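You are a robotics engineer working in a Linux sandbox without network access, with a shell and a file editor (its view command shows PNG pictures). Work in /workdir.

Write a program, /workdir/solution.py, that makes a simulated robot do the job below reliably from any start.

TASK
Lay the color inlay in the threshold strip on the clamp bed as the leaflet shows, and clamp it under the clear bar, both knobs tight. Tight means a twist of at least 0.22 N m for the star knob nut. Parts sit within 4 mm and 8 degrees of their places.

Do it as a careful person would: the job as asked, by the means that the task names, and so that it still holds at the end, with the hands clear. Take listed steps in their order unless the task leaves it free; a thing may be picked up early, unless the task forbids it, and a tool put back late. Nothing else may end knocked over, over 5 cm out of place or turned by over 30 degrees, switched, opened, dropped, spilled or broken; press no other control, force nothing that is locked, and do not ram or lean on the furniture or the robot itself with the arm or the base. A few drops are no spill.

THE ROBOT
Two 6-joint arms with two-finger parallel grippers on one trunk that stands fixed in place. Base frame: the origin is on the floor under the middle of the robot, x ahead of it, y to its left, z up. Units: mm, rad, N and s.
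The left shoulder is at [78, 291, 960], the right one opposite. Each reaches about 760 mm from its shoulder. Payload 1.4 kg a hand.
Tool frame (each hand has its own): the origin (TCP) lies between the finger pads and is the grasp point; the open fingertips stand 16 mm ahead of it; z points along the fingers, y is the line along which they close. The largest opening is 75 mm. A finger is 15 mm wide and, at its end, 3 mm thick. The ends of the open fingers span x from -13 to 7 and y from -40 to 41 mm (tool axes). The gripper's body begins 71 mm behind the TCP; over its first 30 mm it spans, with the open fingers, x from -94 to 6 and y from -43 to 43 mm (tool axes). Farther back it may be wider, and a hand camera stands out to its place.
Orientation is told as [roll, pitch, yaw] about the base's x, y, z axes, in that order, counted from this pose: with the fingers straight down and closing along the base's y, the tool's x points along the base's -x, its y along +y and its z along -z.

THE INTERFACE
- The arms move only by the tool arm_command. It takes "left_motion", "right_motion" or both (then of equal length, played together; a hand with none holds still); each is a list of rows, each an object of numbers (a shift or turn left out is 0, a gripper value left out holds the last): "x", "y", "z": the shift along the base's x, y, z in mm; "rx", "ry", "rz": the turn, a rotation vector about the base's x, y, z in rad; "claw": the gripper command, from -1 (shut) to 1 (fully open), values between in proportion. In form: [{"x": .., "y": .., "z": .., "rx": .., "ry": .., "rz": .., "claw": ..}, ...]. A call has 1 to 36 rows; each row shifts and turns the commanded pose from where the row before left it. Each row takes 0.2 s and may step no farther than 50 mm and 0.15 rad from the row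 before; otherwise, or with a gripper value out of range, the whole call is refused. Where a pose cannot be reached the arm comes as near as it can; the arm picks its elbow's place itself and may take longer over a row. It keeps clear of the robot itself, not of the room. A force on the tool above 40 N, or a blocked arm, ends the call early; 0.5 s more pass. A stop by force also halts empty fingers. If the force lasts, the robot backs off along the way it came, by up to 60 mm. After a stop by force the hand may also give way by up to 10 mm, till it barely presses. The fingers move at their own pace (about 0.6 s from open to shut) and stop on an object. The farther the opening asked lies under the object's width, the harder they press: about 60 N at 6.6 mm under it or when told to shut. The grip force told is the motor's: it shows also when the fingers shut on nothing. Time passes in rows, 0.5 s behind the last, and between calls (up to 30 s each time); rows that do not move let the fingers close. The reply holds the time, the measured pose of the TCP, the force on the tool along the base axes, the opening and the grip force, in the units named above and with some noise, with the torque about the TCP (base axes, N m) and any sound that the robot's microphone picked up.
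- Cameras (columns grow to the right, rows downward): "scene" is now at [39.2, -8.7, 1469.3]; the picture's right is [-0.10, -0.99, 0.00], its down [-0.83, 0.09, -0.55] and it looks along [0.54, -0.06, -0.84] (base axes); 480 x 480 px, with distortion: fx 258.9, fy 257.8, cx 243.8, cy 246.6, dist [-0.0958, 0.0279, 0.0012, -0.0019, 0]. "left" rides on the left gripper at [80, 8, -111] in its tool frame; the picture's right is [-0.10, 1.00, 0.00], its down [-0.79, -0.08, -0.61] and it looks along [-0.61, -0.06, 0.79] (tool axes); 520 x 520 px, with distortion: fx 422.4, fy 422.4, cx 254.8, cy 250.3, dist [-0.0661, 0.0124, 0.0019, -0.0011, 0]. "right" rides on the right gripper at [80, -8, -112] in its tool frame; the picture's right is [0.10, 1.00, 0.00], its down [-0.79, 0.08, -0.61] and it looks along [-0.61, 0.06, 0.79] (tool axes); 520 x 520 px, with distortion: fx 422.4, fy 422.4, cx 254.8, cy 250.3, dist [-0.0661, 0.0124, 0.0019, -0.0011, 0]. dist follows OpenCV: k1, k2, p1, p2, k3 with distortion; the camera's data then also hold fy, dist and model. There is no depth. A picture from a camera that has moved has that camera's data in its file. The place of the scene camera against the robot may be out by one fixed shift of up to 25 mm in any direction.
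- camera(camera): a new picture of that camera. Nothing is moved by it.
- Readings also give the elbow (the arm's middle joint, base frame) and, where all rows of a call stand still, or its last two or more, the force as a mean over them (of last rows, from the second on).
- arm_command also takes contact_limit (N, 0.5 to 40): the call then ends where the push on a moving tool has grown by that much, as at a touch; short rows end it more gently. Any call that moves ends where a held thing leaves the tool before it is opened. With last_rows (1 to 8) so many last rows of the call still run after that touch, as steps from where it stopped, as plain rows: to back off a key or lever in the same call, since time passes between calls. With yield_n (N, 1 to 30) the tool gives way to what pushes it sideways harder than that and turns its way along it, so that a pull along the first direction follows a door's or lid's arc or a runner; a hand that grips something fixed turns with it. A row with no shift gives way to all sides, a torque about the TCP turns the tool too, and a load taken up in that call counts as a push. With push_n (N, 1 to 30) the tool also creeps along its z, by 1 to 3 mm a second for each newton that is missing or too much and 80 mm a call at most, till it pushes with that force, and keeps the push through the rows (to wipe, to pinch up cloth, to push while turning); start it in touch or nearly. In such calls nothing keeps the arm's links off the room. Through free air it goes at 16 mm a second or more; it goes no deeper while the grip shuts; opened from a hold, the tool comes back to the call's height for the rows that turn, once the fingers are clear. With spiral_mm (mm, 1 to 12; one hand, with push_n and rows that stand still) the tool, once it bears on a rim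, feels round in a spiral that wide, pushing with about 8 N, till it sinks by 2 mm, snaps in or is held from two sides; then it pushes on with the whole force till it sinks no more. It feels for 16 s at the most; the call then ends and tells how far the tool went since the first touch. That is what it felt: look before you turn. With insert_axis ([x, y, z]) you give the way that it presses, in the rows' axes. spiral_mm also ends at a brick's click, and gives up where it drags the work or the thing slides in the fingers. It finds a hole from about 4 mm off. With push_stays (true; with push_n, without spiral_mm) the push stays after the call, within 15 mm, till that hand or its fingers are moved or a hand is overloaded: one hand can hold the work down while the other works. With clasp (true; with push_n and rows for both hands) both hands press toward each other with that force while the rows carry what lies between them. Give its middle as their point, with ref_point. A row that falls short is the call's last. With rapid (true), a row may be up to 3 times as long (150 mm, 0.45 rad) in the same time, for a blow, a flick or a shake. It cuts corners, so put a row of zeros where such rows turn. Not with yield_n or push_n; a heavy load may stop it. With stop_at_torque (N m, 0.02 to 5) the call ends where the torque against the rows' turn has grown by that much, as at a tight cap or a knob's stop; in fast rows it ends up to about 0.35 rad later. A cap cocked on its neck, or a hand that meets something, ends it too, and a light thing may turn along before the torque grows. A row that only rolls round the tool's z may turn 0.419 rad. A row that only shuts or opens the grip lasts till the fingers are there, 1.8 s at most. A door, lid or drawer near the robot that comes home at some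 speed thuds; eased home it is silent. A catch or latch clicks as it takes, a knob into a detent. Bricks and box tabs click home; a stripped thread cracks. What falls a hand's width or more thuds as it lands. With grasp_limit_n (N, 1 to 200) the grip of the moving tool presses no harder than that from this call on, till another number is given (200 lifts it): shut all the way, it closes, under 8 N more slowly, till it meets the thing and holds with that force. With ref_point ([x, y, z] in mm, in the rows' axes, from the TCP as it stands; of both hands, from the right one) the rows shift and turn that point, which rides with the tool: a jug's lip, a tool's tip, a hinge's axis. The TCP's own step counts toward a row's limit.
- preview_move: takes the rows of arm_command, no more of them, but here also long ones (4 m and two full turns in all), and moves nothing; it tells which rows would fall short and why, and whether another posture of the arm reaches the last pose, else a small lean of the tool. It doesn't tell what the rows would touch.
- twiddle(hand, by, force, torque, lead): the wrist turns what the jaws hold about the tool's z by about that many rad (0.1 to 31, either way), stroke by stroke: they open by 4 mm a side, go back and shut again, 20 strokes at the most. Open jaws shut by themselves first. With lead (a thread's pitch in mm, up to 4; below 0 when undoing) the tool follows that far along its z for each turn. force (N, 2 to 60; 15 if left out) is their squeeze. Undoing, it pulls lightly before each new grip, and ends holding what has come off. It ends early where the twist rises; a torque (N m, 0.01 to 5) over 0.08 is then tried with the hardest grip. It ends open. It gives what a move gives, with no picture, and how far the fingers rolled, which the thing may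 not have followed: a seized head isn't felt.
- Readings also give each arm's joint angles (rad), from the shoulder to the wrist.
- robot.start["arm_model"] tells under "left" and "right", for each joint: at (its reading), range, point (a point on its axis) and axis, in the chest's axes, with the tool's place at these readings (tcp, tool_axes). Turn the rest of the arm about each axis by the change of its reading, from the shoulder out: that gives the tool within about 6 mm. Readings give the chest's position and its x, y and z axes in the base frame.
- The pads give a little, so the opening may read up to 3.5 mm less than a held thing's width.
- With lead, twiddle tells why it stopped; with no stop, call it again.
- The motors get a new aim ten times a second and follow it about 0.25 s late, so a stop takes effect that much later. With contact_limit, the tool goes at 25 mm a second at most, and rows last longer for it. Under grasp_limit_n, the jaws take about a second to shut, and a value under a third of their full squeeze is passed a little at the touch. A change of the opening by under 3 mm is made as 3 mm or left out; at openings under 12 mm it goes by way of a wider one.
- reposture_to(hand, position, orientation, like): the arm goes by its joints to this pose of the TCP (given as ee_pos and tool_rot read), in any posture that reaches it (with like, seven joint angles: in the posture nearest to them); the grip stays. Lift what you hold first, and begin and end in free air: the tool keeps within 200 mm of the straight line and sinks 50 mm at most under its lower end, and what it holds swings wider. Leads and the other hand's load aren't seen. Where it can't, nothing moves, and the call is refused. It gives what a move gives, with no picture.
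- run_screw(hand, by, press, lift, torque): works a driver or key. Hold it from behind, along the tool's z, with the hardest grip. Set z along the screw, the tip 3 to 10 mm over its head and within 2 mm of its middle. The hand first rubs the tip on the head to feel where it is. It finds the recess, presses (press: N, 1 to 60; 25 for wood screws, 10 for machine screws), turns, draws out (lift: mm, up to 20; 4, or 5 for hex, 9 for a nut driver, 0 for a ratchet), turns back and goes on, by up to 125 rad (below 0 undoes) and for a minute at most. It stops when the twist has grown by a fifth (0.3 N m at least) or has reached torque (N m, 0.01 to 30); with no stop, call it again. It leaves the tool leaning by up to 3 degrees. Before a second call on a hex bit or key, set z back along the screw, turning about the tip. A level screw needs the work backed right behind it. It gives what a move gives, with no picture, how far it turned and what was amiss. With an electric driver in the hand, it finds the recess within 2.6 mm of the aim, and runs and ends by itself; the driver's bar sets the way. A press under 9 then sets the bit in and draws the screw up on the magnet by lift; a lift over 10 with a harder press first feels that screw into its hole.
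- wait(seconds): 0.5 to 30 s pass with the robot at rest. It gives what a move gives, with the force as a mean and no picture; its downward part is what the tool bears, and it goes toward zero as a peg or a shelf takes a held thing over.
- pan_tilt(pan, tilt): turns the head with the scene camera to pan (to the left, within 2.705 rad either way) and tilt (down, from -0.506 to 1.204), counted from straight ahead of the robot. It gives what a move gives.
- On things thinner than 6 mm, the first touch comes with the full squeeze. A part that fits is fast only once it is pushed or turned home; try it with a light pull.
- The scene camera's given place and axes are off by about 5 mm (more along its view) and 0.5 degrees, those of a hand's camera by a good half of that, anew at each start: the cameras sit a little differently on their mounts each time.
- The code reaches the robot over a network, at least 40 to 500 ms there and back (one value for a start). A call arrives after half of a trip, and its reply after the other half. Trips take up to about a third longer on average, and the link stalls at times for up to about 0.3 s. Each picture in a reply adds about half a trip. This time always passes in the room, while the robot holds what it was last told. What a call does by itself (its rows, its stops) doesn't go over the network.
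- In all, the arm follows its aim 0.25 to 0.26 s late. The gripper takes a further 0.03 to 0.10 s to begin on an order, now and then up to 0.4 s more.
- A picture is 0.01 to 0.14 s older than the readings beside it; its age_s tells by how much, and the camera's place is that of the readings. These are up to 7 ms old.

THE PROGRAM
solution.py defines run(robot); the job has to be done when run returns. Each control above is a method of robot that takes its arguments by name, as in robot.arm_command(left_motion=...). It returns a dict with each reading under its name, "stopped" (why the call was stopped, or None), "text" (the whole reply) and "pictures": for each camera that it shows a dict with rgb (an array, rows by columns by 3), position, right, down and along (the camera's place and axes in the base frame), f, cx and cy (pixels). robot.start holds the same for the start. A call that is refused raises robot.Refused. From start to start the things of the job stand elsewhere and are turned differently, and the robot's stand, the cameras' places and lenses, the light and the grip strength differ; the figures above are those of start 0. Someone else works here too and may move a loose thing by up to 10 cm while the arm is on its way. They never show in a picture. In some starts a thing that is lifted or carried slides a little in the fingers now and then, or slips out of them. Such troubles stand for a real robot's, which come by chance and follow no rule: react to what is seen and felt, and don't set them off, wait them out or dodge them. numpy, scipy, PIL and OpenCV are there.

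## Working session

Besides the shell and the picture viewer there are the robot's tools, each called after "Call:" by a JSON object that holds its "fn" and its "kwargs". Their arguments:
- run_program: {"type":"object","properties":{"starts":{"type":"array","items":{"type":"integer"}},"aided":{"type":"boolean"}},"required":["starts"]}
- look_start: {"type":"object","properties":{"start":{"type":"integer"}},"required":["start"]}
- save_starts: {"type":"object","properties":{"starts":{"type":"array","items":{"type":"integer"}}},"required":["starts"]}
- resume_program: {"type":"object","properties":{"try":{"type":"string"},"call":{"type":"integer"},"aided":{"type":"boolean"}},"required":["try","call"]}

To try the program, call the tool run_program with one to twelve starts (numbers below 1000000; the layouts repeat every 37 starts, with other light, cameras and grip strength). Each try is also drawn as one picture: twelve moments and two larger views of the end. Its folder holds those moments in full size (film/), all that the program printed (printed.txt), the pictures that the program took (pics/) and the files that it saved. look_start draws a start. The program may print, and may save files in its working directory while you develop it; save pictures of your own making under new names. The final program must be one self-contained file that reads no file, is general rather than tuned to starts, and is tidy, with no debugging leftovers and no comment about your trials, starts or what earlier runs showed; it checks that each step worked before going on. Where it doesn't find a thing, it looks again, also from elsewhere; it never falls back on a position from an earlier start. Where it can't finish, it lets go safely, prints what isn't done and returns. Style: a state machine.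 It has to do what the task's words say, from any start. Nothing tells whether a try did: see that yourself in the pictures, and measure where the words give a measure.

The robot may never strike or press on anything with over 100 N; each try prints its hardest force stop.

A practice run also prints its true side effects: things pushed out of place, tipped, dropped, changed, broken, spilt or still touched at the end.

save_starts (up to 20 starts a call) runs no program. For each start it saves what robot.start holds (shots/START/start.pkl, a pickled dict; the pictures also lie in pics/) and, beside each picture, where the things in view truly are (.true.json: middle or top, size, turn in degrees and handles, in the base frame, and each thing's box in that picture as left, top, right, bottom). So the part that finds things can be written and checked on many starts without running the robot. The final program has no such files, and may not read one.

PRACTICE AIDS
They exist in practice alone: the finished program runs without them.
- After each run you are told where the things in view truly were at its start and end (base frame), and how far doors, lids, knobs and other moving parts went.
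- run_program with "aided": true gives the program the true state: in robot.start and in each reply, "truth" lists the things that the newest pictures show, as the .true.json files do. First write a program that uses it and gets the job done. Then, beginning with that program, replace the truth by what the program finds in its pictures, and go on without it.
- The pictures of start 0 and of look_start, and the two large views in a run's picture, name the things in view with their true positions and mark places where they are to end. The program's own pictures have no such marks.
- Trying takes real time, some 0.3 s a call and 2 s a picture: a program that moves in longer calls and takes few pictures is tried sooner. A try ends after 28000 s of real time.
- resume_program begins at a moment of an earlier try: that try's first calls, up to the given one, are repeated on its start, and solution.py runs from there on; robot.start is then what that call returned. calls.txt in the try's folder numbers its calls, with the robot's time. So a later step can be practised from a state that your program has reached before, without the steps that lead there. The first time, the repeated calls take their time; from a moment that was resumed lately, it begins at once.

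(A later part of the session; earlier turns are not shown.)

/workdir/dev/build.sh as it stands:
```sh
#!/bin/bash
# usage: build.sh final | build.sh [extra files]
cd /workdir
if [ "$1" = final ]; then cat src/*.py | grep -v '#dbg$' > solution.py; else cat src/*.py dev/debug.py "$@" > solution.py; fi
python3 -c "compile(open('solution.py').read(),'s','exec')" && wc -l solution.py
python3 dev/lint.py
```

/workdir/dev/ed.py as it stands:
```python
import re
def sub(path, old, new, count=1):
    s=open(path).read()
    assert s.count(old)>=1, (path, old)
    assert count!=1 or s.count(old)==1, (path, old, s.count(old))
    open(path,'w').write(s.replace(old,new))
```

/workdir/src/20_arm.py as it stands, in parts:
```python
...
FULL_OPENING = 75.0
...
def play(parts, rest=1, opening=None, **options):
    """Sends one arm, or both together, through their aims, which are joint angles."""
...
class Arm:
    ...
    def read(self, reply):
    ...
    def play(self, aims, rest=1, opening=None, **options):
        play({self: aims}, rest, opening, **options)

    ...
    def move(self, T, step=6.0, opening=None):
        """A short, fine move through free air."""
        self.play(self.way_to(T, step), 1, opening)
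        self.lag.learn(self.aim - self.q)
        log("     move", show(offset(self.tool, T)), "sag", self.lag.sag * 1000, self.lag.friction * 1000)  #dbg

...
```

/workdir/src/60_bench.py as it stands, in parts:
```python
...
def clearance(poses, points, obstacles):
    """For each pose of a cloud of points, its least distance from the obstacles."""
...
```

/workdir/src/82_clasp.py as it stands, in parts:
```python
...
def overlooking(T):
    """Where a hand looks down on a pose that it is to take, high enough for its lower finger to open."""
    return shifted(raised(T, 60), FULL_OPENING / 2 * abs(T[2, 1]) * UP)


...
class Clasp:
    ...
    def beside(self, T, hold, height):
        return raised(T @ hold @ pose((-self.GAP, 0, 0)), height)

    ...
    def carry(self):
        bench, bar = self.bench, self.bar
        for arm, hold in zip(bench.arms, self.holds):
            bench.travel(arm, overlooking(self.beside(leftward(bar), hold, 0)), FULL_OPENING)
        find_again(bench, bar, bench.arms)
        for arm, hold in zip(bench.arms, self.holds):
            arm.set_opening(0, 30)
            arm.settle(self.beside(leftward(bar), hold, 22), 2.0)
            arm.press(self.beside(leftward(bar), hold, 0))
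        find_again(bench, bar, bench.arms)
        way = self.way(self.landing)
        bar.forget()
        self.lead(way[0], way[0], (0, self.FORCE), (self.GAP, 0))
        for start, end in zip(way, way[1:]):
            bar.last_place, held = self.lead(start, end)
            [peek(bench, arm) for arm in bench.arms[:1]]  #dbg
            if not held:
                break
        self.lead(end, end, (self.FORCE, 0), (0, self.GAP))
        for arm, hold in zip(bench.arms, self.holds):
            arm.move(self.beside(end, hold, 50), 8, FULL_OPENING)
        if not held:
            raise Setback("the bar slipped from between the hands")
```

```bash
cd /workdir && ls /tmp/*.py 2>/dev/null; ls dev; ls runs | tail -20; nproc; cat dev/fake.py; cat dev/debug.py
```

```text
/tmp/a.py
/tmp/b.py
/tmp/b1.py
/tmp/b2.py
/tmp/b3.py
/tmp/b4.py
/tmp/b5.py
/tmp/b6.py
/tmp/before.py
/tmp/c.py
/tmp/c1.py
/tmp/c2.py
/tmp/crop.py
/tmp/d.py
/tmp/det1b.py
/tmp/e.py
/tmp/e1.py
/tmp/e2.py
/tmp/e3.py
/tmp/e4.py
/tmp/e5.py
/tmp/e6.py
/tmp/e7.py
/tmp/f.py
/tmp/final_14.py
/tmp/g.py
/tmp/h.py
/tmp/k.py
/tmp/k2.py
/tmp/ls.py
/tmp/mc.py
/tmp/probe.py
/tmp/t.py
/tmp/t1.py
/tmp/t2.py
/tmp/t3.py
/tmp/t4.py
/tmp/t5.py
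/tmp/t6.py
/tmp/t7.py
/tmp/t8.py
/tmp/t9.py
/tmp/tidy.py
/tmp/v_old.py
/tmp/v_sh.py
/tmp/v_sh2.py
/tmp/wrap.py
_e.py
_snap.py
_stop.py
armfit.py
barmc.py
barreach.py
base.py
bedfit.py
bedgeo.py
body.py
build.sh
bundle.py
cam.py
checks.py
clreach.py
col2.py
col3.py
crop.py
debug.py
det1.py
det2.py
dims.py
ed.py
fake.py
fingerfit.py
fric.py
fric2.py
handview.py
heldset.py
kin.py
kin2.py
laystat.py
lib.py
lint.py
plan1.py
replay.py
sheet.py
snap.py
stiff.py
t_checks.py
t_clasp.py
t_droop.py
t_first.py
t_fric.py
t_hand.py
t_held.py
t_held2.py
t_knob.py
t_knob2.py
t_knob3.py
t_lash.py
t_lean.py
t_noise.py
t_perch.py
t_perch2.py
t_perch3.py
t_perch4.py
t_rad.py
t_room.py
t_seat.py
t_seat2.py
t_side.py
t_slid.py
t_stiff.py
t_survey.py
t_tow.py
x_bar.py
x_drop.py
x_exp.py
x_seat.py
x_watch.py
049_start80
049_start83
049_start94
049_start99
050_start157
050_start89
051_start27
051_start28
051_start29
051_start30
051_start31
051_start32
051_start33
051_start34
051_start35
051_start36
052_start29
052_start30
052_start36
052_start67
2
exec(open('/workdir/dev/lib.py').read())
QUIET[0]=True
_v=loadviews('/workdir/runs/009_start0'); MOUNTS={x.name:x.d['mount'] for x in _v[1:]}
KN={'star':KNOB,'grooved':STRIP,'clear':BAR,**{p.colour:p for p in PIECES}}
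def fake_bench(s):
    class R: start=pickle.load(open(f'/workdir/shots/{s}/start.pkl','rb'))
    b=Bench(R)
    for a in b.arms: a.mount=MOUNTS[a.name]; a.model=Calibration(a.side,inverse(pose([*BEDS[s],752])))
    for t in truth(s):
        n=t['name'].split()[0]
        if n not in KN: continue
        k=KN[n]; th=[x for x in b.all_of(k) if x.T is None][0]
        yaw=np.radians(t['yaw']+(180 if n in('brown','green','black') else 0))
        if t['tilt']<60: T,_=lyings(k,t['p']*[1,1,0],[0],[yaw],degrees(3,46,1))
        else: T,_=lyings(k,t['p']*[1,1,0],range(1,len(k.rests)),yaw+degrees(-30,30,3),[])
        sc=np.array([abs(np.degrees(tilt(x))-t['tilt'])+abs(apply(x,k.middle)[2]-t['p'][2]) for x in T])
        th.T=T[sc.argmin()]
    return b
def desc(T):
    y=T[:3,1]; yaw=np.arctan2(-y[0],y[1]); roll=np.arcsin(y[2]); z=(rot_z(yaw)@rot_x(roll)).T@T[:3,2]
    return 'y%d l%d r%d'%tuple(np.rint(np.degrees([yaw,np.arctan2(-z[0],-z[2]),roll])))
def snap_bench(run,call):
    s=int(run.split('start')[1]); b=fake_bench(s%37 if s%37<20 else 0)
    with open(f'/workdir/runs/{run}/snaps.pkl','rb') as f:
        while True:
            n,d=pickle.load(f)
            if n==call: break
    b.bed_redness,b.light=d["red"],d.get("light") or {k:(w,w@TINT-0.02,240.) for k,w in d["wood"].items()}
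    for t,x in zip(b.things,d["things"]): t.__dict__.update(x)
    for a,x in zip(b.arms,d["arms"]):
        a.model.__dict__.update(x["model"]); a.lag.__dict__.update(x["lag"]); a.__dict__.update(x["own"]); a.held=None if x["held"] is None else b.things[x["held"]]
    return b


import pickle, time as _time
VIEWS = []
_LOG = []
np.set_printoptions(precision=1, suppress=True, linewidth=200)
def log(*a):
    if not _LOG: _LOG.append(open("dbg.txt", "w"))
    print(*[round(float(x), 2) if isinstance(x, (float, np.floating)) else x for x in a], file=_LOG[0], flush=True)
def tilt(T): return math.acos(np.clip(T[2, 2], -1, 1))
def show(x):
    return np.r_[x[:3], np.degrees(x[3:])]
def record(view, name, arm=None):
    d = dict(name=name, rgb=view.image.astype(np.uint8), T=view.T.copy(), told=view.told, focal=view.focal, centre=view.centre, dist=view.dist, free=np.packbits(view.free))
    if arm is not None:
        d.update(tool=arm.tool, mount=arm.mount, opening=arm.opening, q=arm.q, base=arm.model.base, pinned=view.pinned)
    view.index = len(VIEWS)
    VIEWS.append(None)
    with open("views.pkl", "ab") as f: pickle.dump(d, f)
TAG=['']
def trace(arm, r):
    if not hasattr(arm,'aim'): return
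    n=arm.name
    d=dict(name=n, tag=TAG[0], call=_N[0], aim=arm.aim, q=arm.q, j=np.delete(r[n+'_joint angles'],2), sag=arm.lag.sag, drag=arm.lag.drag, friction=arm.lag.friction, F=np.array(r[n+'_wrist_force']), M=arm.moment, opening=arm.opening, tool=arm.tool, text=r['text'] if TAG[0] else '')
    with open("trace.pkl","ab") as f: pickle.dump(d,f)
def describe(T):
    y=T[:3,1]; yaw=np.arctan2(-y[0],y[1]); roll=np.arcsin(y[2]); z=(rot_z(yaw)@rot_x(roll)).T@T[:3,2]
    return 'y%d l%d r%d'%tuple(np.rint(np.degrees([yaw,np.arctan2(-z[0],-z[2]),roll])))

_N=[0,0.0]
import resource
def CALLS(): return "call %d t=%d" % tuple(_N) + " cpu=%d rss=%d" % (_time.process_time(), resource.getrusage(resource.RUSAGE_SELF).ru_maxrss/1024)
class Counted:
    def __init__(self, robot): self._r=robot; self.start=robot.start; self.Refused=robot.Refused
    def __getattr__(self, name):
        def f(**k):
            r=getattr(self._r,name)(**k); _N[0]+=1; _N[1]=r.get("t",_N[1])
            if r.get("sound") or "sound" in r["text"].lower() and "none" not in r["text"].lower().split("sound")[1][:12]: log("   SOUND", r["text"].lower().split("sound")[1][:90].replace("\n"," | "))
            odd=[l for l in r["text"].split("\n") if l and not l.startswith(("t:","left_","right_","chest","head","left joints","right joints","stops so far","stopped in"))]
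            if odd and name=="arm_command": log("   TEXT",odd)
            if r.get("stopped"): log("   STOPPED", r["stopped"])
            return r
        return f
def run(robot):
    Job(Counted(robot)).run()

def snapshot(job, state):
    if state.name not in ("CHOOSE","LAY","TAKE","FETCH","RECOVER","FIND","TIGHTEN"): return
    b=job.bench; ix=lambda t: None if t is None else b.things.index(t)
    d=dict(state=state.name, inspected=job.inspected, red=b.bed_redness, light=b.light, things=[{k:v for k,v in t.__dict__.items() if k!="kind"} for t in b.things],
           done=[(STEPS.index(s),ix(t)) for s,t in job.done.items()], step=job.step and STEPS.index(job.step), thing=ix(job.thing), arm=job.arm and job.arm.name,
           arms=[dict(model=a.model.__dict__, lag=a.lag.__dict__, held=ix(a.held), own={k:v for k,v in a.__dict__.items() if k not in("robot","model","lag","held")}) for a in b.arms])
    with open("snaps.pkl","ab") as f: pickle.dump((_N[0],d),f)
def restore(robot, blob):
    import base64, zlib
    n,d=pickle.loads(zlib.decompress(base64.b64decode(blob))); _N[0]=n
    robot=Counted(robot); st=dict(robot.start); st["pictures"]={k:robot._r.camera(camera=k)["pictures"][k] for k in ("left","right")}; robot.start=st; _N[0]+=2
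    job=Job(robot); b=job.bench; b.bed_redness,b.light=d["red"],d.get("light") or {k:(w,w@TINT-0.02,240.) for k,w in d["wood"].items()}
    for t,x in zip(b.things,d["things"]): t.__dict__.update(x)
    for a,x in zip(b.arms,d["arms"]):
        a.model.__dict__.update(x["model"]); a.lag.__dict__.update(x["lag"]); a.__dict__.update(x["own"]); a.held=None if x["held"] is None else b.things[x["held"]]
        if a.name==d["arm"]: job.arm=a
    job.surveyed=True; job.inspected=d.get("inspected",True)
    job.done={STEPS[s]:b.things[t] for s,t in d["done"]}
    for s,t in job.done.items():
        if s.kind is STRIP: t.T=pose(t.T[:3,3],rot_z(heading(t.T)))
        if s.kind in PIECES: t.seat=s.kind.seats[s.place]; t.T=job.worker.strip.T@t.in_strip
    if d["step"] is not None:
        job.step=STEPS[d["step"]]; job.thing=b.things[d["thing"]]; job.planner=Planner(b,job.thing,job.worker.place_of(*job.step))
    return job, State[d["state"]]
PEEK=[False]
def peek(bench, arm):
    if not PEEK[0]: return
    r=bench.robot.camera(camera=arm.name); v=View(r["pictures"][arm.name]); v.T=arm.tool@arm.mount; v.pinned=False; record(v,arm.name,arm)
    log("  peek",len(VIEWS)-1,[(t["centre"],t["yaw"],t["tilt"]) for t in r.get("truth",[]) if "bar" in t["name"]])
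```

```bash
cd /workdir && for f in src/*.py; do diff bak/14/$(basename $f) $f; done 2>&1 | head -150; ls bak/14
```

```text
42c42
<     It tips about the board's edge, or a piece about one of its own two edges that face out most.
---
>     It tips about the board's edge, or about one of its own edges that face out most.
46c46,47
<     ways += [(tip, TABLE, hinge) for tip in tips for hinge in range(3 if kind in PIECES else 1) if abs(outside) < near]
---
>     hinges = range(3 if kind in PIECES else 1 + kind.long)
>     ways += [(tip, TABLE, hinge) for tip in tips for hinge in hinges if abs(outside) < near]
55c56
<     keep = (hinge == 0) | (abs(own @ out - 0.8) < 0.185)
---
>     keep = (hinge == 0) | (abs(own @ out - 0.8) < 0.185) | kind.long
308c309,312
<     """Fits a long part near T in each way that it may rest there; None if it does not show there."""
---
>     """Fits a long part near T in each way that it may rest there; None if it does not show there.
> 
>     It lies on the board, on the table, tipped over the board's edge, or rolled onto a long edge of its own.
>     """
310c314
<     for way in range(3):
---
>     for way, tips in enumerate(([], [], degrees(3, 45, 0.5), [1.1 * math.asin(-TABLE / kind.size[1])])):
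313,314c317,319
<             poses = lyings(kind, apply(fitted, kind.middle), [0], [heading(fitted)], degrees(3, 45, 0.5))[0]
<             poses = poses[np.where(poses[:, 2, 2] < 0.9995, 2, poses[:, 2, 3] < -1) == way]
---
>             poses = lyings(kind, apply(fitted, kind.middle), [0], [heading(fitted)], tips)[0]
>             ends_level, on_table = abs(poses[:, 2, 0]) < 1e-6, poses[:, 2, 3] < -1
>             poses = poses[np.where(poses[:, 2, 2] < 0.9995, 2 + ends_level, on_table) == way]
14,15c14,15
< STUD_ROOM = [Solid(np.add(box(12, 12, 0, STUD_TOP), (0, y, 0)), 1e3) for y in (STUD_PLACE, -STUD_PLACE)]
< FIXED = [(solid, np.eye(4)) for solid in (TABLE_TOP, LEAFLET, TUB, BOARD, BED, *STUD_ROOM)]
---
> STUD_ROOM = [(Solid(box(12, 12, 0, STUD_TOP), 1e3), pose((0, y, 0))) for y in (STUD_PLACE, -STUD_PLACE)]
> FIXED = [(solid, np.eye(4)) for solid in (TABLE_TOP, LEAFLET, TUB, BOARD, BED)] + STUD_ROOM
27a28,31
> def camera_points(arm):
>     return apply(arm.mount, np.stack(grid([-15, -5, 5, 15], [-15, -5, 5, 15], [2, -12, -25]), axis=1))
> 
> 
33d36
<     camera = apply(arm.mount, np.stack(grid([-15, -5, 5, 15], [-15, -5, 5, 15], [2, -12, -25]), axis=1))
35c38
<     return np.vstack([finger_points(opening), body, back, wrist, camera, bracket])
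---
>     return np.vstack([finger_points(opening), body, back, wrist, camera_points(arm), bracket])
114c114
<         A grip that is only planned has to leave some spare for how it will really turn out.
---
>         A grip that is only planned should leave some spare for how it will really turn out.
117c117
<         cost = posture_cost(arm, poses, 0.04 + 0.06 * spare)
---
>         cost = posture_cost(arm, poses, 0.04 + 0.025 * spare) + 2 * spare * ~arm.model.joints(poses, 0.1)[1]
131a132
>             cost[can] += 0.6 * np.maximum(12 - clearance(poses[can], camera_points(arm), STUD_ROOM), 0)
195c196,199
<         """The best grip on the thing where it lies, or None; a hand that hovers over it is preferred."""
---
>         """The best grip on the thing where it lies, or None; a hand that hovers over it is preferred.
> 
>         The more grips have been tried on it, the less is expected from putting it aside once more.
>         """
222c226
<                     total = 2.5 + cost[some] + self.staging(arm, in_hand[some])[0]
---
>                     total = 2.5 + 0.3 * len(self.thing.tried) + cost[some] + self.staging(arm, in_hand[some])[0]
9a10,14
> def overlooking(T):
>     """Where a hand looks down on a pose that it is to take, high enough for its lower finger to open."""
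>     return shifted(raised(T, 60), FULL_OPENING / 2 * abs(T[2, 1]) * UP)
> 
> 
80c85
<         bench.travel(arm, raised(self.first, 60), FULL_OPENING)
---
>         bench.travel(arm, overlooking(self.first), FULL_OPENING)
177c182
<             bench.travel(arm, self.beside(leftward(bar), hold, 60), FULL_OPENING)
---
>             bench.travel(arm, overlooking(self.beside(leftward(bar), hold, 0)), FULL_OPENING)
00_head.py
10_geom.py
20_arm.py
30_view.py
40_things.py
50_fit.py
55_find.py
60_bench.py
70_plan.py
80_work.py
82_clasp.py
85_screw.py
90_job.py
final_solution.py
```

```bash
cd /workdir && cat /tmp/t5.py; ls -la runs/052_start36 runs/052_start30; cat dev/lib.py | head -40
```

```text
exec(open('dev/fake.py').read())
QUIET[0]=False
for call in (565,592,615,764,786,807):
    b=snap_bench('052_start36',call); w=Worker(b)
    th=[t for t in b.all_of(PIECES[4]) if abs(t.middle[1])<100][0]
    P=Planner(b,th,w.place_of(PIECES[4],0))
    t=time.time(); p=P.pick(); print(call,len(th.tried),p.arm.name,round(p.cost,2),describe(p.T),round(time.time()-t,2))
runs/052_start30:
total 17456
drwxr-xr-x   2 agent agent     4096 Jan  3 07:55 .
drwxr-xr-x 198 agent agent     4096 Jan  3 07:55 ..
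-rw-r--r--   1 agent agent    18918 Jan  1  1970 calls.txt
-rw-r--r--   1 agent agent    71924 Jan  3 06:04 dbg.txt
-rw-r--r--   1 agent agent   964495 Jan  1  1970 film.png
-rw-r--r--   1 agent agent      106 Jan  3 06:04 printed.txt
-rw-r--r--   1 agent agent 16023933 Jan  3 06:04 snaps.pkl
-rw-r--r--   1 agent agent   153937 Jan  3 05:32 solution.py
-rw-r--r--   1 agent agent   617391 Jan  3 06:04 trace.pkl

runs/052_start36:
total 16304
drwxr-xr-x   2 agent agent     4096 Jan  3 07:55 .
drwxr-xr-x 198 agent agent     4096 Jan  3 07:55 ..
-rw-r--r--   1 agent agent    25658 Jan  1  1970 calls.txt
-rw-r--r--   1 agent agent   100584 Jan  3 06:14 dbg.txt
-rw-r--r--   1 agent agent   998759 Jan  1  1970 film.png
-rw-r--r--   1 agent agent      162 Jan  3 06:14 printed.txt
-rw-r--r--   1 agent agent 14531505 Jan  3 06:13 snaps.pkl
-rw-r--r--   1 agent agent   153937 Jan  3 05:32 solution.py
-rw-r--r--   1 agent agent   862198 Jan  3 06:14 trace.pkl
import glob,pickle,json,sys,time
for _f in sorted(glob.glob('/workdir/src/*.py')): exec(compile(open(_f).read(),_f,'exec'))
np.set_printoptions(precision=1,suppress=True,linewidth=170)
VIEWS=[]; QUIET=[False]
def log(*a):
    if not QUIET[0]: print(*[round(float(x), 2) if isinstance(x, (float, np.floating)) else x for x in a])
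def tilt(T): return math.acos(np.clip(T[2, 2], -1, 1))
def show(x): return np.r_[x[:3], np.degrees(x[3:])]
def record(*a): pass
def trace(*a): pass
def snapshot(*a): pass
def loadtrace(folder):
    out=[]
    with open(folder+'/trace.pkl','rb') as f:
        while True:
            try: out.append(pickle.load(f))
            except EOFError: return out
def loadpic(path):
    p=json.load(open(path+'.json')); p['rgb']=cv2.imread(path+'.png')[:,:,::-1].copy(); return p
def loadviews(folder):
    out=[]
    with open(folder+'/views.pkl','rb') as f:
        while True:
            try: d=pickle.load(f)
            except EOFError: return out
            t=d['told']; v=View(dict(rgb=d['rgb'],f=d['focal'][0],fy=d['focal'][1],cx=d['centre'][0],cy=d['centre'][1],dist=d['dist'],position=t[:3,3],right=t[:3,0],down=t[:3,1],along=t[:3,2]),d['T'])
            v.free=np.unpackbits(d['free']).reshape(v.free.shape); v.d=d; v.name=d['name']; v.index=len(out); out.append(v)
def canvas(view,s=1): return cv2.resize(view.image[:,:,::-1].clip(0,255).astype(np.uint8),None,fx=s,fy=s,interpolation=cv2.INTER_CUBIC)
def dots(im,px,s=1,col=(0,255,0),r=0):
    for u,v in px:
        if abs(u)<2000 and abs(v)<2000: cv2.circle(im,(int(round((u+.5)*s-.5)),int(round((v+.5)*s-.5))),r,col,-1)
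def draw(im,v,solid,T,s=1,col=(0,255,0),creases=False):
    dots(im,v.project(apply(T,edge_points(solid,apply(inverse(T),v.T[:3,3]),creases)[0])),s,col)
def tile(ims,n,path='/tmp/m.png'):
    ims=list(ims)
    while len(ims)%n: ims.append(np.zeros_like(ims[0]))
    cv2.imwrite(path,np.vstack([np.hstack(ims[i:i+n]) for i in range(0,len(ims),n)]))
BEDS={0:(567,-70),1:(517,-20),2:(517,30),3:(517,-20),4:(417,-70),5:(517,80),6:(567,30),7:(567,-20),8:(467,-20),9:(567,-20),10:(567,-20),11:(517,80),12:(567,-70),13:(467,-120),14:(467,-20),15:(517,30),16:(567,-70),17:(517,30),18:(467,80),19:(517,-70)}
def truth(s):
    t=json.load(open(f'/workdir/shots/{s%37}/pics/000_scene.true.json'))['things']
```

```bash
cd /workdir && ls -la runs/009_start0/ | head; ls runs/*/views.pkl | wc -l; df -h . | tail -1; python3 /tmp/t5.py
```

```text
total 14976
drwxr-xr-x   2 agent agent     4096 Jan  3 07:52 .
drwxr-xr-x 198 agent agent     4096 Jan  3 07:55 ..
-rw-r--r--   1 agent agent      695 Jan  1  1970 calls.txt
-rw-r--r--   1 agent agent     1628 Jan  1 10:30 dbg.txt
-rw-r--r--   1 agent agent   999913 Jan  1  1970 film.png
-rw-r--r--   1 agent agent        3 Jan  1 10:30 printed.txt
-rw-r--r--   1 agent agent    40977 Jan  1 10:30 solution.py
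-rw-r--r--   1 agent agent 14263145 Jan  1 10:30 views.pkl
55
/dev/vda        252G  3.8G   78G   5% /
565 3 left 12.47 y-67 l-36 r2 0.77
592 4 left 4.01 y-150 l36 r0 1.12
615 5 left 4.02 y-135 l36 r0 1.1
764 9 left 4.0 y76 l36 r0 1.08
786 10 left 4.03 y60 l36 r0 1.07
807 11 left 4.03 y-150 l36 r0 1.16
```

```bash
cd /workdir && for d in runs/04[4-9]_* runs/052_*; do [ -f $d/dbg.txt ] || continue; echo "== $d $(cat $d/printed.txt | head -c 60)"; grep -E "^plan (blue|brown)|SETBACK|laying cost" $d/dbg.txt | awk '/^plan/{p=$0; next} /laying cost/{ if(p!="") print p, "LC", $3; p=""; next} {print}' | cut -c1-110 | grep -E "l-(36|42|48|54)| l(30|36|42|48)|SETBACK"; done 2>/dev/null | head -150
```

```text
== runs/044_start121 The inlay is laid and clamped.
plan brown piece left 2.06 y60 l30 r0 [-142.   -42.6   25.5] 41.6 LC 1.19
plan brown piece right 2.83 y-117 l30 r0 [  -5.8 -331.3   23.8] 41.6 LC 3.21
plan blue piece right 5.82 y-75 l36 r0 [-122.8   46.8   25.1] 41.6 LC 5.61
plan blue piece right 2.63 y-105 l36 r0 [-122.1 -181.    23.4] 41.6 LC 3.09
plan blue piece left 6.91 y-90 l-48 r0 [-0.6 24.3 50.8] 41.6 LC 2.24
== runs/044_start20 The inlay is laid and clamped.
plan brown piece right 8.43 y20 l-42 r0 [  92.7 -278.5   22.6] 41.6 LC inf
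plan blue piece right 4.24 y101 l-36 r0 [-129.2  220.6   23.2] 41.6 LC 2.41
plan blue piece right 1.61 y-90 l30 r0 [-0.6 12.3 53.1] 41.6 LC 0.65
== runs/044_start21 The inlay is laid and clamped.
== runs/044_start22 The inlay is laid and clamped.
SETBACK no grip on the brown piece is in reach
SETBACK the bar is not where it was
== runs/044_start23 The inlay is laid and clamped.
SETBACK the black piece is not where it was
== runs/044_start24 The inlay is laid and clamped.
SETBACK the strip does not sit in the hand as it should
== runs/044_start25 Not done: laying a green piece, laying a green piece, laying
SETBACK a move was cut short
SETBACK a move was cut short
SETBACK a move was cut short
SETBACK a move was cut short
SETBACK a move was cut short
SETBACK a move was cut short
SETBACK a move was cut short
SETBACK a move was cut short
SETBACK a move was cut short
SETBACK a move was cut short
SETBACK a move was cut short
== runs/044_start26 The inlay is laid and clamped.
SETBACK a move was stopped in row 11 (right hand): the held thing left the tool; the commanded pose is now the
== runs/044_start74 The inlay is laid and clamped.
SETBACK something is in the way of the right hand
SETBACK a move was stopped in row 7 (left hand): the held thing left the tool; the commanded pose is now the m
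plan brown piece right 4.29 y75 l30 r0 [-121.4 -177.8   23.8] 41.6 LC 5.87
plan brown piece right 5.44 y14 l-42 r0 [  62.7 -321.7   22.7] 41.6 LC 3.73
plan blue piece right 2.86 y120 l30 r0 [-122.2    3.7   23.8] 41.6 LC 1.65
plan blue piece right 1.56 y90 l36 r0 [-120.  -180.9   23.4] 41.6 LC inf
plan blue piece right 1.51 y-105 l36 r0 [-119.8 -180.2   23.4] 41.6 LC 2.02
plan blue piece right 4.34 y-90 l36 r0 [-0.3 13.2 54.4] 41.6 LC 1.08
== runs/044_start81 The inlay is laid and clamped.
plan brown piece left 2.07 y-151 l30 r0 [-125.5   40.6   25.5] 41.6 LC 1.18
plan brown piece right 1.65 y-84 l30 r0 [-123.  -183.6   25.5] 41.6 LC 0.83
plan blue piece right 3.74 y-76 l36 r0 [-122.1   45.8   25.1] 41.6 LC 2.43
plan blue piece right 4.17 y91 l36 r-10 [  10.8 -294.9   23.1] 43.25 LC 2.33
plan blue piece right 4.97 y-90 l36 r0 [-0.6 13.8 54.3] 41.6 LC 1.03
SETBACK a move was stopped in row 7 (right hand): the held thing left the tool; the commanded pose is now the 
== runs/044_start84 The inlay is laid and clamped.
plan brown piece left 2.01 y61 l30 r0 [-143.7  -44.    25.5] 41.6 LC 1.17
plan brown piece right 2.99 y-116 l30 r0 [  -5.7 -331.2   23.8] 41.6 LC 1.8
plan blue piece right 6.79 y-74 l36 r0 [-123.3    4.1   25.1] 41.6 LC 5.75
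SETBACK something is in the way of the right hand
SETBACK something is in the way of the right hand
SETBACK something is in the way of the right hand
SETBACK something is in the way of the right hand
SETBACK something is in the way of the right hand
plan blue piece right 8.33 y90 l-54 r0 [-0.6  4.1 49.9] 41.6 LC 2.75
== runs/044_start86 The inlay is laid and clamped.
SETBACK the black piece is not where it was
plan brown piece right 2.32 y105 l30 r0 [-124.8  -41.6   23.8] 41.6 LC 1.66
plan blue piece right 1.63 y39 l30 r0 [-168.9 -204.6   23.8] 41.6 LC 1.92
== runs/046_start158 The inlay is laid and clamped.
SETBACK the grip on the black piece missed
plan brown piece left 2.33 y60 l30 r0 [-142.   -41.4   23.9] 41.6 LC 2.33
plan brown piece right 3.14 y-117 l30 r0 [  -5.2 -328.7   23.8] 41.6 LC 4.79
plan blue piece right 5.9 y-76 l36 r0 [-123.7   43.6   25.1] 41.6 LC 5.1
plan blue piece right 4.81 y-90 l36 r0 [ -0.7 -13.3  52.9] 41.6 LC 1.32
== runs/046_start38 The inlay is laid and clamped.
plan brown piece right 4.44 y-89 l-36 r0 [-158.  -219.2   23.1] 41.6 LC 2.21
plan brown piece right 4.08 y-119 l30 r0 [  81.7 -328.9   23.8] 48.35 LC inf
SETBACK a move was stopped in row 10 (right hand): the held thing left the tool; the commanded pose is now the
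== runs/046_start39 The inlay is laid and clamped.
plan brown piece right 1.59 y-75 l30 r0 [-121.8 -178.9   25.5] 41.6 LC 0.71
plan blue piece left 1.55 y-167 l30 r0 [-131.1 -136.    25.5] 41.6 LC 0.68
SETBACK a move was stopped in row 8 (left hand): the force on the tool passed its limit at 40 N (the readings 
== runs/046_start40 The inlay is laid and clamped.
SETBACK the grip on the brown piece missed
SETBACK the brown piece does not sit in the hand as it should
== runs/046_start43 The inlay is laid and clamped.
plan brown piece left 4.15 y-150 l30 r0 [-127.5  -46.    23.8] 41.6 LC inf
plan brown piece left 6.17 y-150 l30 r0 [-126.6  -46.7   23.8] 41.6 LC 3.1
plan brown piece right 4.74 y-77 l30 r0 [-121.7 -184.7   23.8] 41.6 LC 4.42
plan blue piece left 3.92 y-136 l36 r0 [-121.4   93.5   23.4] 41.6 LC 3.61
plan blue piece left 6.48 y75 l36 r0 [-122.4  -44.8   25.1] 41.6 LC 5.32
SETBACK something is in the way of the left hand
plan blue piece left 11.51 y90 l36 r0 [-0.2 -8.9 54.3] 41.6 LC 3.74
== runs/046_start48 The inlay is laid and clamped.
SETBACK a move was stopped in row 10 (right hand): the held thing left the tool; the commanded pose is now the
plan brown piece left 3.51 y-88 l-36 r0 [ -65.6 -197.4   23.2] 41.6 LC 2.43
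plan brown piece right 3.93 y-31 l-36 r0 [ -73.  -372.5   23.2] 41.6 LC 2.14
plan blue piece right 4.69 y-26 l-42 r0 [  80.1 -197.8   22.6] 41.6 LC 3.57
SETBACK the grip on the bar missed
SETBACK the grip on the bar missed
== runs/046_start51 The inlay is laid and clamped.
== runs/046_start52 The inlay is laid and clamped.
SETBACK the grip on the pink piece missed
plan brown piece right 5.06 y57 l-42 r0 [ 127.8 -233.2   22.6] 41.6 LC 2.63
SETBACK the brown piece does not sit in the hand as it should
== runs/046_start53 The inlay is laid and clamped.
plan brown piece right 1.8 y84 l30 r0 [-124.6 -173.7   23.8] 41.6 LC 1.22
plan blue piece right 1.47 y156 l30 r0 [-126.6   49.    23.8] 41.6 LC 0.88
plan blue piece right 6.93 y90 l-42 r0 [-0.1  3.5 51.7] 41.6 LC 0.69
== runs/046_start54 The inlay is laid and clamped.
SETBACK the strip is not where it was
plan brown piece right 1.51 y90 l30 r0 [-123.1 -179.1   25.5] 41.6 LC 0.76
plan blue piece right 6.32 y127 l30 r-10 [ 119.1 -254.1   23.5] 43.25 LC inf
== runs/046_start55 The inlay is laid and clamped.
SETBACK the black piece is not where it was
SETBACK the pink piece does not lie in its place
SETBACK the bar does not go down in its place
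== runs/046_start62 The inlay is laid and clamped.
SETBACK the bar does not go down in its place
SETBACK a move was cut short
SETBACK a move was cut short
SETBACK a move was cut short
SETBACK a move was cut short
SETBACK something is in the way of the right hand
SETBACK something is in the way of the right hand
== runs/047_start62 Not done: laying a knob, laying a knob, tightening the knobs
SETBACK the bar does not sit in the hand as it should
== runs/048_start111 The inlay is laid and clamped.
SETBACK the grip on the black piece missed
plan brown piece right 3.81 y74 l30 r0 [-120.8 -177.7   23.8] 41.6 LC 2.85
plan brown piece right 5.56 y14 l-42 r0 [  65.4 -321.    22.7] 41.6 LC 4.17
plan blue piece right 1.56 y90 l36 r0 [-122.1 -180.6   23.4] 41.6 LC 1.7
plan blue piece right 2.28 y-90 l30 r0 [ -0.7 -15.6  53. ] 41.6 LC 0.96
== runs/048_start56 The inlay is laid and clamped.
plan brown piece right 1.83 y135 l30 r0 [-107.7 -198.6   23.9] 41.6 LC 0.85
== runs/048_start57 The inlay is laid and clamped.
plan brown piece right 8.23 y20 l-42 r0 [  92.1 -278.8   22.6] 41.6 LC inf
plan brown piece right 1.39 y77 l30 r0 [-121.2 -131.4   23.8] 41.6 LC 1.26
plan blue piece right 1.32 y-74 l30 r0 [-121.8  131.8   23.8] 41.6 LC 0.59
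plan blue piece right 1.81 y-90 l30 r0 [ 0.5 12.3 53.1] 41.6 LC 0.66
== runs/048_start58 The inlay is laid and clamped.
== runs/048_start59 The inlay is laid and clamped.
SETBACK no grip on the brown piece is in reach
SETBACK the knob is not where it was
== runs/048_start60 The inlay is laid and clamped.
SETBACK the bar is not where it was
SETBACK the grip on the bar missed
SETBACK the bar is not where it was
== runs/048_start63 The inlay is laid and clamped.
SETBACK the strip is not where it was
== runs/048_start78 The inlay is laid and clamped.
SETBACK the grip on the bar missed
SETBACK the bar is not where it was
SETBACK the bar does not lie in its place
== runs/048_start79 The inlay is laid and clamped.
SETBACK the black piece is not where it was
```

```bash
cd /workdir && python3 - <<'E'
exec(open('dev/ed.py').read())
sub('src/70_plan.py',"cost[can] += 0.6 * np.maximum(12 - clearance(","cost[can] += 0.5 * np.maximum(16 - clearance(")
sub('src/82_clasp.py',"""            arm.move(self.beside(end, hold, 50), 8, FULL_OPENING)
""","""            arm.move(overlooking(self.beside(end, hold, 0)), 8)
            arm.play([], 3, FULL_OPENING)
""")
E
python3 /tmp/t5.py; grep -n "clasp" runs/052_start67/dbg.txt | head -30
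```

```text
565 3 left 12.47 y-67 l-36 r2 0.73
592 4 left 4.01 y-150 l36 r0 1.05
615 5 left 4.02 y-135 l36 r0 1.05
764 9 left 4.0 y76 l36 r0 1.05
786 10 left 4.03 y60 l36 r0 1.05
807 11 left 4.03 y-150 l36 r0 1.07
740:clasp 6.6 [-124.2    0.     6. ] 21.84 ['y0 l0 r-63', 'y180 l0 r50']
863:clasp 3.67 [-123.2    0.     3.3] 12.01 ['y0 l0 r-50', 'y180 l0 r40']
876:  clasp [-1.3 -5.9  2.3 -1.1 -0.1 -1.5] [-1.4  3.6  1.9  0.8  0.2  0.8]
877:  clasp [ -7.2  -5.8 -11.5  -0.5   1.9  -1.3] [-4.2  3.9 -7.9  0.6  1.2  0.8]
878:  clasp [ -6.3  -6.  -11.5  -0.5   1.8  -1.3] [-2.4  3.6 -3.9  0.4  0.8  0.7]
879:  clasp [-5.1 -3.7 -6.1 -0.4  1.2 -1.2] [-0.1  2.7 -1.6  0.8  0.6  0.4]
880:  clasp [-3.  -3.2 -1.4 -0.4  0.7 -0.9] [-0.3  1.3  0.8  0.5  0.7  0.3]
881:  clasp [-1.7 -3.3  0.6 -0.6  0.5 -0.9] [-1.7  2.3  0.1  0.3  0.9  0.5]
882:  clasp [-0.3  6.4  0.5 -0.3  0.2 -0.4] [ 1.8 -7.5  1.3  0.3  0.2  0.3]
```

```bash
cd /workdir && python3 - <<'E'
exec(open('dev/ed.py').read())
sub('src/82_clasp.py',"""            arm.move(overlooking(self.beside(end, hold, 0)), 8)
""","""            arm.move(self.beside(end, hold, 50), 8)
""")
E
dev/build.sh final && python3 dev/lint.py solution.py u; awk 'length>120' solution.py | wc -l; mkdir -p bak/15 && cp src/*.py bak/15/ && cp solution.py bak/15/final_solution.py; dev/build.sh
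```

```text
2873 solution.py
unused def choose
unused def adjust
unused def inspect
unused def find
unused def fetch
unused def lay
unused def check
unused def tighten
unused def recover
unused def retire
unused local outside in alike
0
2988 solution.py
unknown attribute model __dict__ 2974
unknown attribute lag __dict__ 2974
unknown attribute model __dict__ 2965
unknown attribute lag __dict__ 2965
```

Call:
{"fn": "run_program", "kwargs": {"starts": [30,36,104,73,66,110]}}

```text
start 30: the program ran to its end; ended at 5502 s after 2533 calls; force stops 0; side effects: none; picture: runs/053_start30/film.png
truly, at the start (base frame, mm): grooved threshold strip middle [432.0, -82.0, 758.0], turned 109.0 degrees; blue inlay piece middle [617.0, 212.0, 758.0], turned -79.0 degrees; blue inlay piece middle [528.0, -256.0, 758.0], turned -81.0 degrees; brown inlay piece middle [468.0, -304.0, 758.0], turned -99.0 degrees; brown inlay piece middle [640.0, -340.0, 758.0], turned -59.0 degrees; green inlay piece middle [579.0, -338.0, 758.0], turned -37.0 degrees; green inlay piece middle [395.0, 365.0, 758.0], turned 55.0 degrees; pink inlay piece middle [638.0, 330.0, 758.0], turned 158.0 degrees; pink inlay piece middle [509.0, 235.0, 758.0], turned -117.0 degrees; black inlay piece middle [535.0, 340.0, 758.0], turned -10.0 degrees; black inlay piece middle [718.0, -234.0, 752.0], turned -19.0 degrees; clear pressure bar middle [735.0, -10.0, 752.0], turned -97.0 degrees; star knob nut middle [576.0, 279.0, 763.0], turned 43.0 degrees; star knob nut middle [441.0, -406.0, 763.0], turned 101.0 degrees; inlay parts board middle [547.0, -20.0, 746.0], turned -90.0 degrees; inlay clamp bed middle [567.0, -20.0, 782.0], turned -90.0 degrees
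truly, at the end (base frame, mm): grooved threshold strip middle [566.0, -19.0, 778.0], turned -90.0 degrees; blue inlay piece middle [566.0, -8.0, 787.0], turned 86.0 degrees; blue inlay piece middle [566.0, -34.0, 787.0], turned -90.0 degrees; brown inlay piece middle [567.0, 18.0, 787.0], turned 89.0 degrees; brown inlay piece middle [565.0, -57.0, 787.0], turned -90.0 degrees; green inlay piece middle [566.0, -80.0, 787.0], turned -90.0 degrees; green inlay piece middle [566.0, 42.0, 787.0], turned -90.0 degrees; pink inlay piece middle [566.0, -104.0, 787.0], turned -90.0 degrees; pink inlay piece middle [566.0, 66.0, 787.0], turned 90.0 degrees; black inlay piece middle [567.0, 86.0, 787.0], turned 90.0 degrees; black inlay piece middle [565.0, -125.0, 787.0], turned -90.0 degrees; clear pressure bar middle [567.0, -21.0, 799.0], turned -90.0 degrees; star knob nut middle [566.0, 132.0, 817.0], turned -54.0 degrees; star knob nut middle [566.0, -172.0, 817.0], turned 69.0 degrees
The inlay is laid and clamped.

start 36: the program ran to its end; ended at 3355 s after 1384 calls; force stops 0; side effects: none; picture: runs/053_start36/film.png
truly, at the start (base frame, mm): grooved threshold strip middle [386.0, 13.0, 757.0], turned 93.0 degrees; blue inlay piece middle [405.0, 206.0, 758.0], turned -154.0 degrees; blue inlay piece middle [573.0, -225.0, 758.0], turned 98.0 degrees; brown inlay piece middle [443.0, -239.0, 758.0], turned -92.0 degrees; brown inlay piece middle [498.0, -366.0, 758.0], turned 130.0 degrees; green inlay piece middle [566.0, -344.0, 758.0], turned 67.0 degrees; green inlay piece middle [507.0, 210.0, 758.0], turned -85.0 degrees; pink inlay piece middle [550.0, 303.0, 758.0], turned -138.0 degrees; pink inlay piece middle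 [639.0, 278.0, 758.0], turned -32.0 degrees; black inlay piece middle [582.0, 229.0, 758.0], turned -49.0 degrees; black inlay piece middle [373.0, -294.0, 749.0], turned 42.0 degrees; clear pressure bar middle [715.0, 13.0, 755.0], turned -97.0 degrees; star knob nut middle [370.0, 344.0, 757.0], turned -84.0 degrees; star knob nut middle [682.0, -298.0, 763.0], turned 8.0 degrees
truly, at the end (base frame, mm): grooved threshold strip middle [567.0, -20.0, 778.0], turned 90.0 degrees; blue inlay piece middle [567.0, -8.0, 787.0], turned -90.0 degrees; blue inlay piece middle [567.0, -33.0, 787.0], turned 89.0 degrees; brown inlay piece middle [567.0, 17.0, 787.0], turned 89.0 degrees; brown inlay piece middle [567.0, -57.0, 787.0], turned -90.0 degrees; green inlay piece middle [567.0, -81.0, 787.0], turned -90.0 degrees; green inlay piece middle [567.0, 41.0, 787.0], turned 90.0 degrees; pink inlay piece middle [567.0, -105.0, 787.0], turned 90.0 degrees; pink inlay piece middle [568.0, 65.0, 787.0], turned -90.0 degrees; black inlay piece middle [568.0, 85.0, 787.0], turned 90.0 degrees; black inlay piece middle [567.0, -125.0, 787.0], turned -90.0 degrees; clear pressure bar middle [568.0, -20.0, 799.0], turned -90.0 degrees; star knob nut middle [568.0, 132.0, 817.0], turned -56.0 degrees; star knob nut middle [566.0, -172.0, 817.0], turned -154.0 degrees
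The inlay is laid and clamped.

start 104: the program ran to its end; ended at 3952 s after 1730 calls; force stops 0; side effects: none; picture: runs/053_start104/film.png
truly, at the start (base frame, mm): grooved threshold strip middle [432.0, -82.0, 758.0], turned 109.0 degrees; blue inlay piece middle [617.0, 212.0, 758.0], turned -79.0 degrees; blue inlay piece middle [528.0, -256.0, 758.0], turned -81.0 degrees; brown inlay piece middle [468.0, -304.0, 758.0], turned -99.0 degrees; brown inlay piece middle [640.0, -340.0, 758.0], turned -59.0 degrees; green inlay piece middle [579.0, -338.0, 758.0], turned -37.0 degrees; green inlay piece middle [395.0, 365.0, 758.0], turned 55.0 degrees; pink inlay piece middle [638.0, 330.0, 758.0], turned 158.0 degrees; pink inlay piece middle [509.0, 235.0, 758.0], turned -117.0 degrees; black inlay piece middle [535.0, 340.0, 758.0], turned -10.0 degrees; black inlay piece middle [718.0, -234.0, 752.0], turned -19.0 degrees; clear pressure bar middle [735.0, -10.0, 752.0], turned -97.0 degrees; star knob nut middle [576.0, 279.0, 763.0], turned 43.0 degrees; star knob nut middle [441.0, -406.0, 763.0], turned 101.0 degrees; inlay parts board middle [547.0, -20.0, 746.0], turned -90.0 degrees; inlay clamp bed middle [567.0, -20.0, 782.0], turned -90.0 degrees
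truly, at the end (base frame, mm): grooved threshold strip middle [567.0, -20.0, 778.0], turned -90.0 degrees; blue inlay piece middle [567.0, -7.0, 787.0], turned 89.0 degrees; blue inlay piece middle [567.0, -34.0, 787.0], turned -93.0 degrees; brown inlay piece middle [567.0, 17.0, 787.0], turned 90.0 degrees; brown inlay piece middle [566.0, -58.0, 787.0], turned -90.0 degrees; green inlay piece middle [567.0, -82.0, 787.0], turned -90.0 degrees; green inlay piece middle [566.0, 41.0, 787.0], turned 90.0 degrees; pink inlay piece middle [567.0, -105.0, 787.0], turned 90.0 degrees; pink inlay piece middle [566.0, 64.0, 787.0], turned -90.0 degrees; black inlay piece middle [567.0, 85.0, 787.0], turned 90.0 degrees; black inlay piece middle [567.0, -126.0, 787.0], turned -90.0 degrees; clear pressure bar middle [567.0, -21.0, 799.0], turned -90.0 degrees; star knob nut middle [567.0, 132.0, 817.0], turned -127.0 degrees; star knob nut middle [566.0, -172.0, 817.0], turned 69.0 degrees
The inlay is laid and clamped.

start 73: the program ran to its end; ended at 3424 s after 1501 calls; force stops 0; side effects: none; picture: runs/053_start73/film.png
truly, at the start (base frame, mm): grooved threshold strip middle [386.0, 13.0, 757.0], turned 93.0 degrees; blue inlay piece middle [405.0, 206.0, 758.0], turned -154.0 degrees; blue inlay piece middle [573.0, -225.0, 758.0], turned 99.0 degrees; brown inlay piece middle [443.0, -239.0, 758.0], turned -91.0 degrees; brown inlay piece middle [498.0, -366.0, 758.0], turned 130.0 degrees; green inlay piece middle [566.0, -344.0, 758.0], turned 67.0 degrees; green inlay piece middle [507.0, 210.0, 758.0], turned -85.0 degrees; pink inlay piece middle [550.0, 303.0, 758.0], turned -138.0 degrees; pink inlay piece middle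 [639.0, 278.0, 758.0], turned -32.0 degrees; black inlay piece middle [582.0, 229.0, 758.0], turned -49.0 degrees; black inlay piece middle [373.0, -293.0, 749.0], turned 42.0 degrees; clear pressure bar middle [715.0, 13.0, 755.0], turned -97.0 degrees; star knob nut middle [370.0, 344.0, 757.0], turned -84.0 degrees; star knob nut middle [682.0, -298.0, 763.0], turned 8.0 degrees; inlay parts board middle [547.0, -20.0, 746.0], turned -90.0 degrees; inlay clamp bed middle [567.0, -20.0, 782.0], turned -90.0 degrees
truly, at the end (base frame, mm): grooved threshold strip middle [566.0, -19.0, 778.0], turned 90.0 degrees; blue inlay piece middle [566.0, -7.0, 787.0], turned -90.0 degrees; blue inlay piece middle [567.0, -32.0, 787.0], turned 89.0 degrees; brown inlay piece middle [566.0, 18.0, 787.0], turned 90.0 degrees; brown inlay piece middle [567.0, -57.0, 787.0], turned -90.0 degrees; green inlay piece middle [567.0, -81.0, 787.0], turned -90.0 degrees; green inlay piece middle [566.0, 42.0, 787.0], turned 90.0 degrees; pink inlay piece middle [566.0, -104.0, 787.0], turned 90.0 degrees; pink inlay piece middle [566.0, 66.0, 787.0], turned -90.0 degrees; black inlay piece middle [567.0, 86.0, 787.0], turned 90.0 degrees; black inlay piece middle [566.0, -125.0, 787.0], turned -90.0 degrees; clear pressure bar middle [568.0, -19.0, 799.0], turned -90.0 degrees; star knob nut middle [567.0, 132.0, 817.0], turned 66.0 degrees; star knob nut middle [566.0, -172.0, 817.0], turned -135.0 degrees
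The inlay is laid and clamped.

start 66: the program ran to its end; ended at 3378 s after 1579 calls; force stops 0; side effects: none; picture: runs/053_start66/film.png
truly, at the start (base frame, mm): grooved threshold strip middle [424.0, 15.0, 758.0], turned 111.0 degrees; blue inlay piece middle [490.0, 423.0, 758.0], turned 71.0 degrees; blue inlay piece middle [669.0, -282.0, 758.0], turned 17.0 degrees; brown inlay piece middle [449.0, -195.0, 758.0], turned -159.0 degrees; brown inlay piece middle [564.0, -359.0, 758.0], turned -30.0 degrees; green inlay piece middle [724.0, -185.0, 746.0], turned -89.0 degrees; green inlay piece middle [417.0, 285.0, 758.0], turned -176.0 degrees; pink inlay piece middle [576.0, 281.0, 758.0], turned 59.0 degrees; pink inlay piece middle [636.0, 344.0, 758.0], turned -130.0 degrees; black inlay piece middle [498.0, -257.0, 758.0], turned 84.0 degrees; clear pressure bar middle [747.0, 97.0, 746.0], turned 86.0 degrees; star knob nut middle [416.0, 423.0, 763.0], turned -76.0 degrees; star knob nut middle [378.0, -167.0, 752.0], turned 86.0 degrees; inlay parts board middle [547.0, 30.0, 746.0], turned -90.0 degrees; inlay clamp bed middle [567.0, 30.0, 782.0], turned -90.0 degrees
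truly, at the end (base frame, mm): grooved threshold strip middle [567.0, 30.0, 778.0], turned 90.0 degrees; blue inlay piece middle [568.0, 17.0, 787.0], turned -90.0 degrees; blue inlay piece middle [567.0, 43.0, 787.0], turned -93.0 degrees; brown inlay piece middle [568.0, 68.0, 787.0], turned 90.0 degrees; brown inlay piece middle [568.0, -7.0, 787.0], turned -91.0 degrees; green inlay piece middle [568.0, -31.0, 787.0], turned -90.0 degrees; green inlay piece middle [567.0, 91.0, 787.0], turned 90.0 degrees; pink inlay piece middle [567.0, 115.0, 787.0], turned 90.0 degrees; pink inlay piece middle [568.0, -55.0, 787.0], turned 90.0 degrees; black inlay piece middle [568.0, 135.0, 787.0], turned 90.0 degrees; black inlay piece middle [567.0, -75.0, 787.0], turned -90.0 degrees; clear pressure bar middle [568.0, 30.0, 799.0], turned 90.0 degrees; star knob nut middle [567.0, 182.0, 817.0], turned 97.0 degrees; star knob nut middle [567.0, -122.0, 817.0], turned -96.0 degrees
The inlay is laid and clamped.

start 110: the program ran to its end; ended at 2847 s after 1385 calls; force stops 0; side effects: none; picture: runs/053_start110/film.png
truly, at the start (base frame, mm): grooved threshold strip middle [386.0, 13.0, 757.0], turned 93.0 degrees; blue inlay piece middle [405.0, 206.0, 758.0], turned -154.0 degrees; blue inlay piece middle [573.0, -225.0, 758.0], turned 98.0 degrees; brown inlay piece middle [443.0, -239.0, 758.0], turned -92.0 degrees; brown inlay piece middle [498.0, -366.0, 758.0], turned 130.0 degrees; green inlay piece middle [566.0, -344.0, 758.0], turned 67.0 degrees; green inlay piece middle [507.0, 210.0, 758.0], turned -85.0 degrees; pink inlay piece middle [550.0, 303.0, 758.0], turned -138.0 degrees; pink inlay piece middle [639.0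, 278.0, 758.0], turned -32.0 degrees; black inlay piece middle [582.0, 229.0, 758.0], turned -49.0 degrees; black inlay piece middle [373.0, -294.0, 749.0], turned 42.0 degrees; clear pressure bar middle [715.0, 13.0, 755.0], turned -97.0 degrees; star knob nut middle [370.0, 344.0, 757.0], turned -84.0 degrees; star knob nut middle [682.0, -298.0, 763.0], turned 8.0 degrees; inlay parts board middle [547.0, -20.0, 746.0], turned -90.0 degrees; inlay clamp bed middle [567.0, -20.0, 782.0], turned -90.0 degrees
truly, at the end (base frame, mm): grooved threshold strip middle [567.0, -20.0, 778.0], turned 90.0 degrees; blue inlay piece middle [567.0, -8.0, 787.0], turned -90.0 degrees; blue inlay piece middle [567.0, -33.0, 787.0], turned 90.0 degrees; brown inlay piece middle [568.0, 18.0, 787.0], turned 90.0 degrees; brown inlay piece middle [567.0, -58.0, 787.0], turned -90.0 degrees; green inlay piece middle [567.0, -81.0, 787.0], turned -90.0 degrees; green inlay piece middle [567.0, 41.0, 787.0], turned 90.0 degrees; pink inlay piece middle [567.0, -105.0, 787.0], turned 90.0 degrees; pink inlay piece middle [567.0, 65.0, 787.0], turned -90.0 degrees; black inlay piece middle [568.0, 85.0, 787.0], turned 90.0 degrees; black inlay piece middle [567.0, -126.0, 787.0], turned -90.0 degrees; clear pressure bar middle [567.0, -19.0, 799.0], turned -90.0 degrees; star knob nut middle [567.0, 132.0, 817.0], turned 66.0 degrees; star knob nut middle [566.0, -172.0, 817.0], turned -115.0 degrees
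The inlay is laid and clamped.
```

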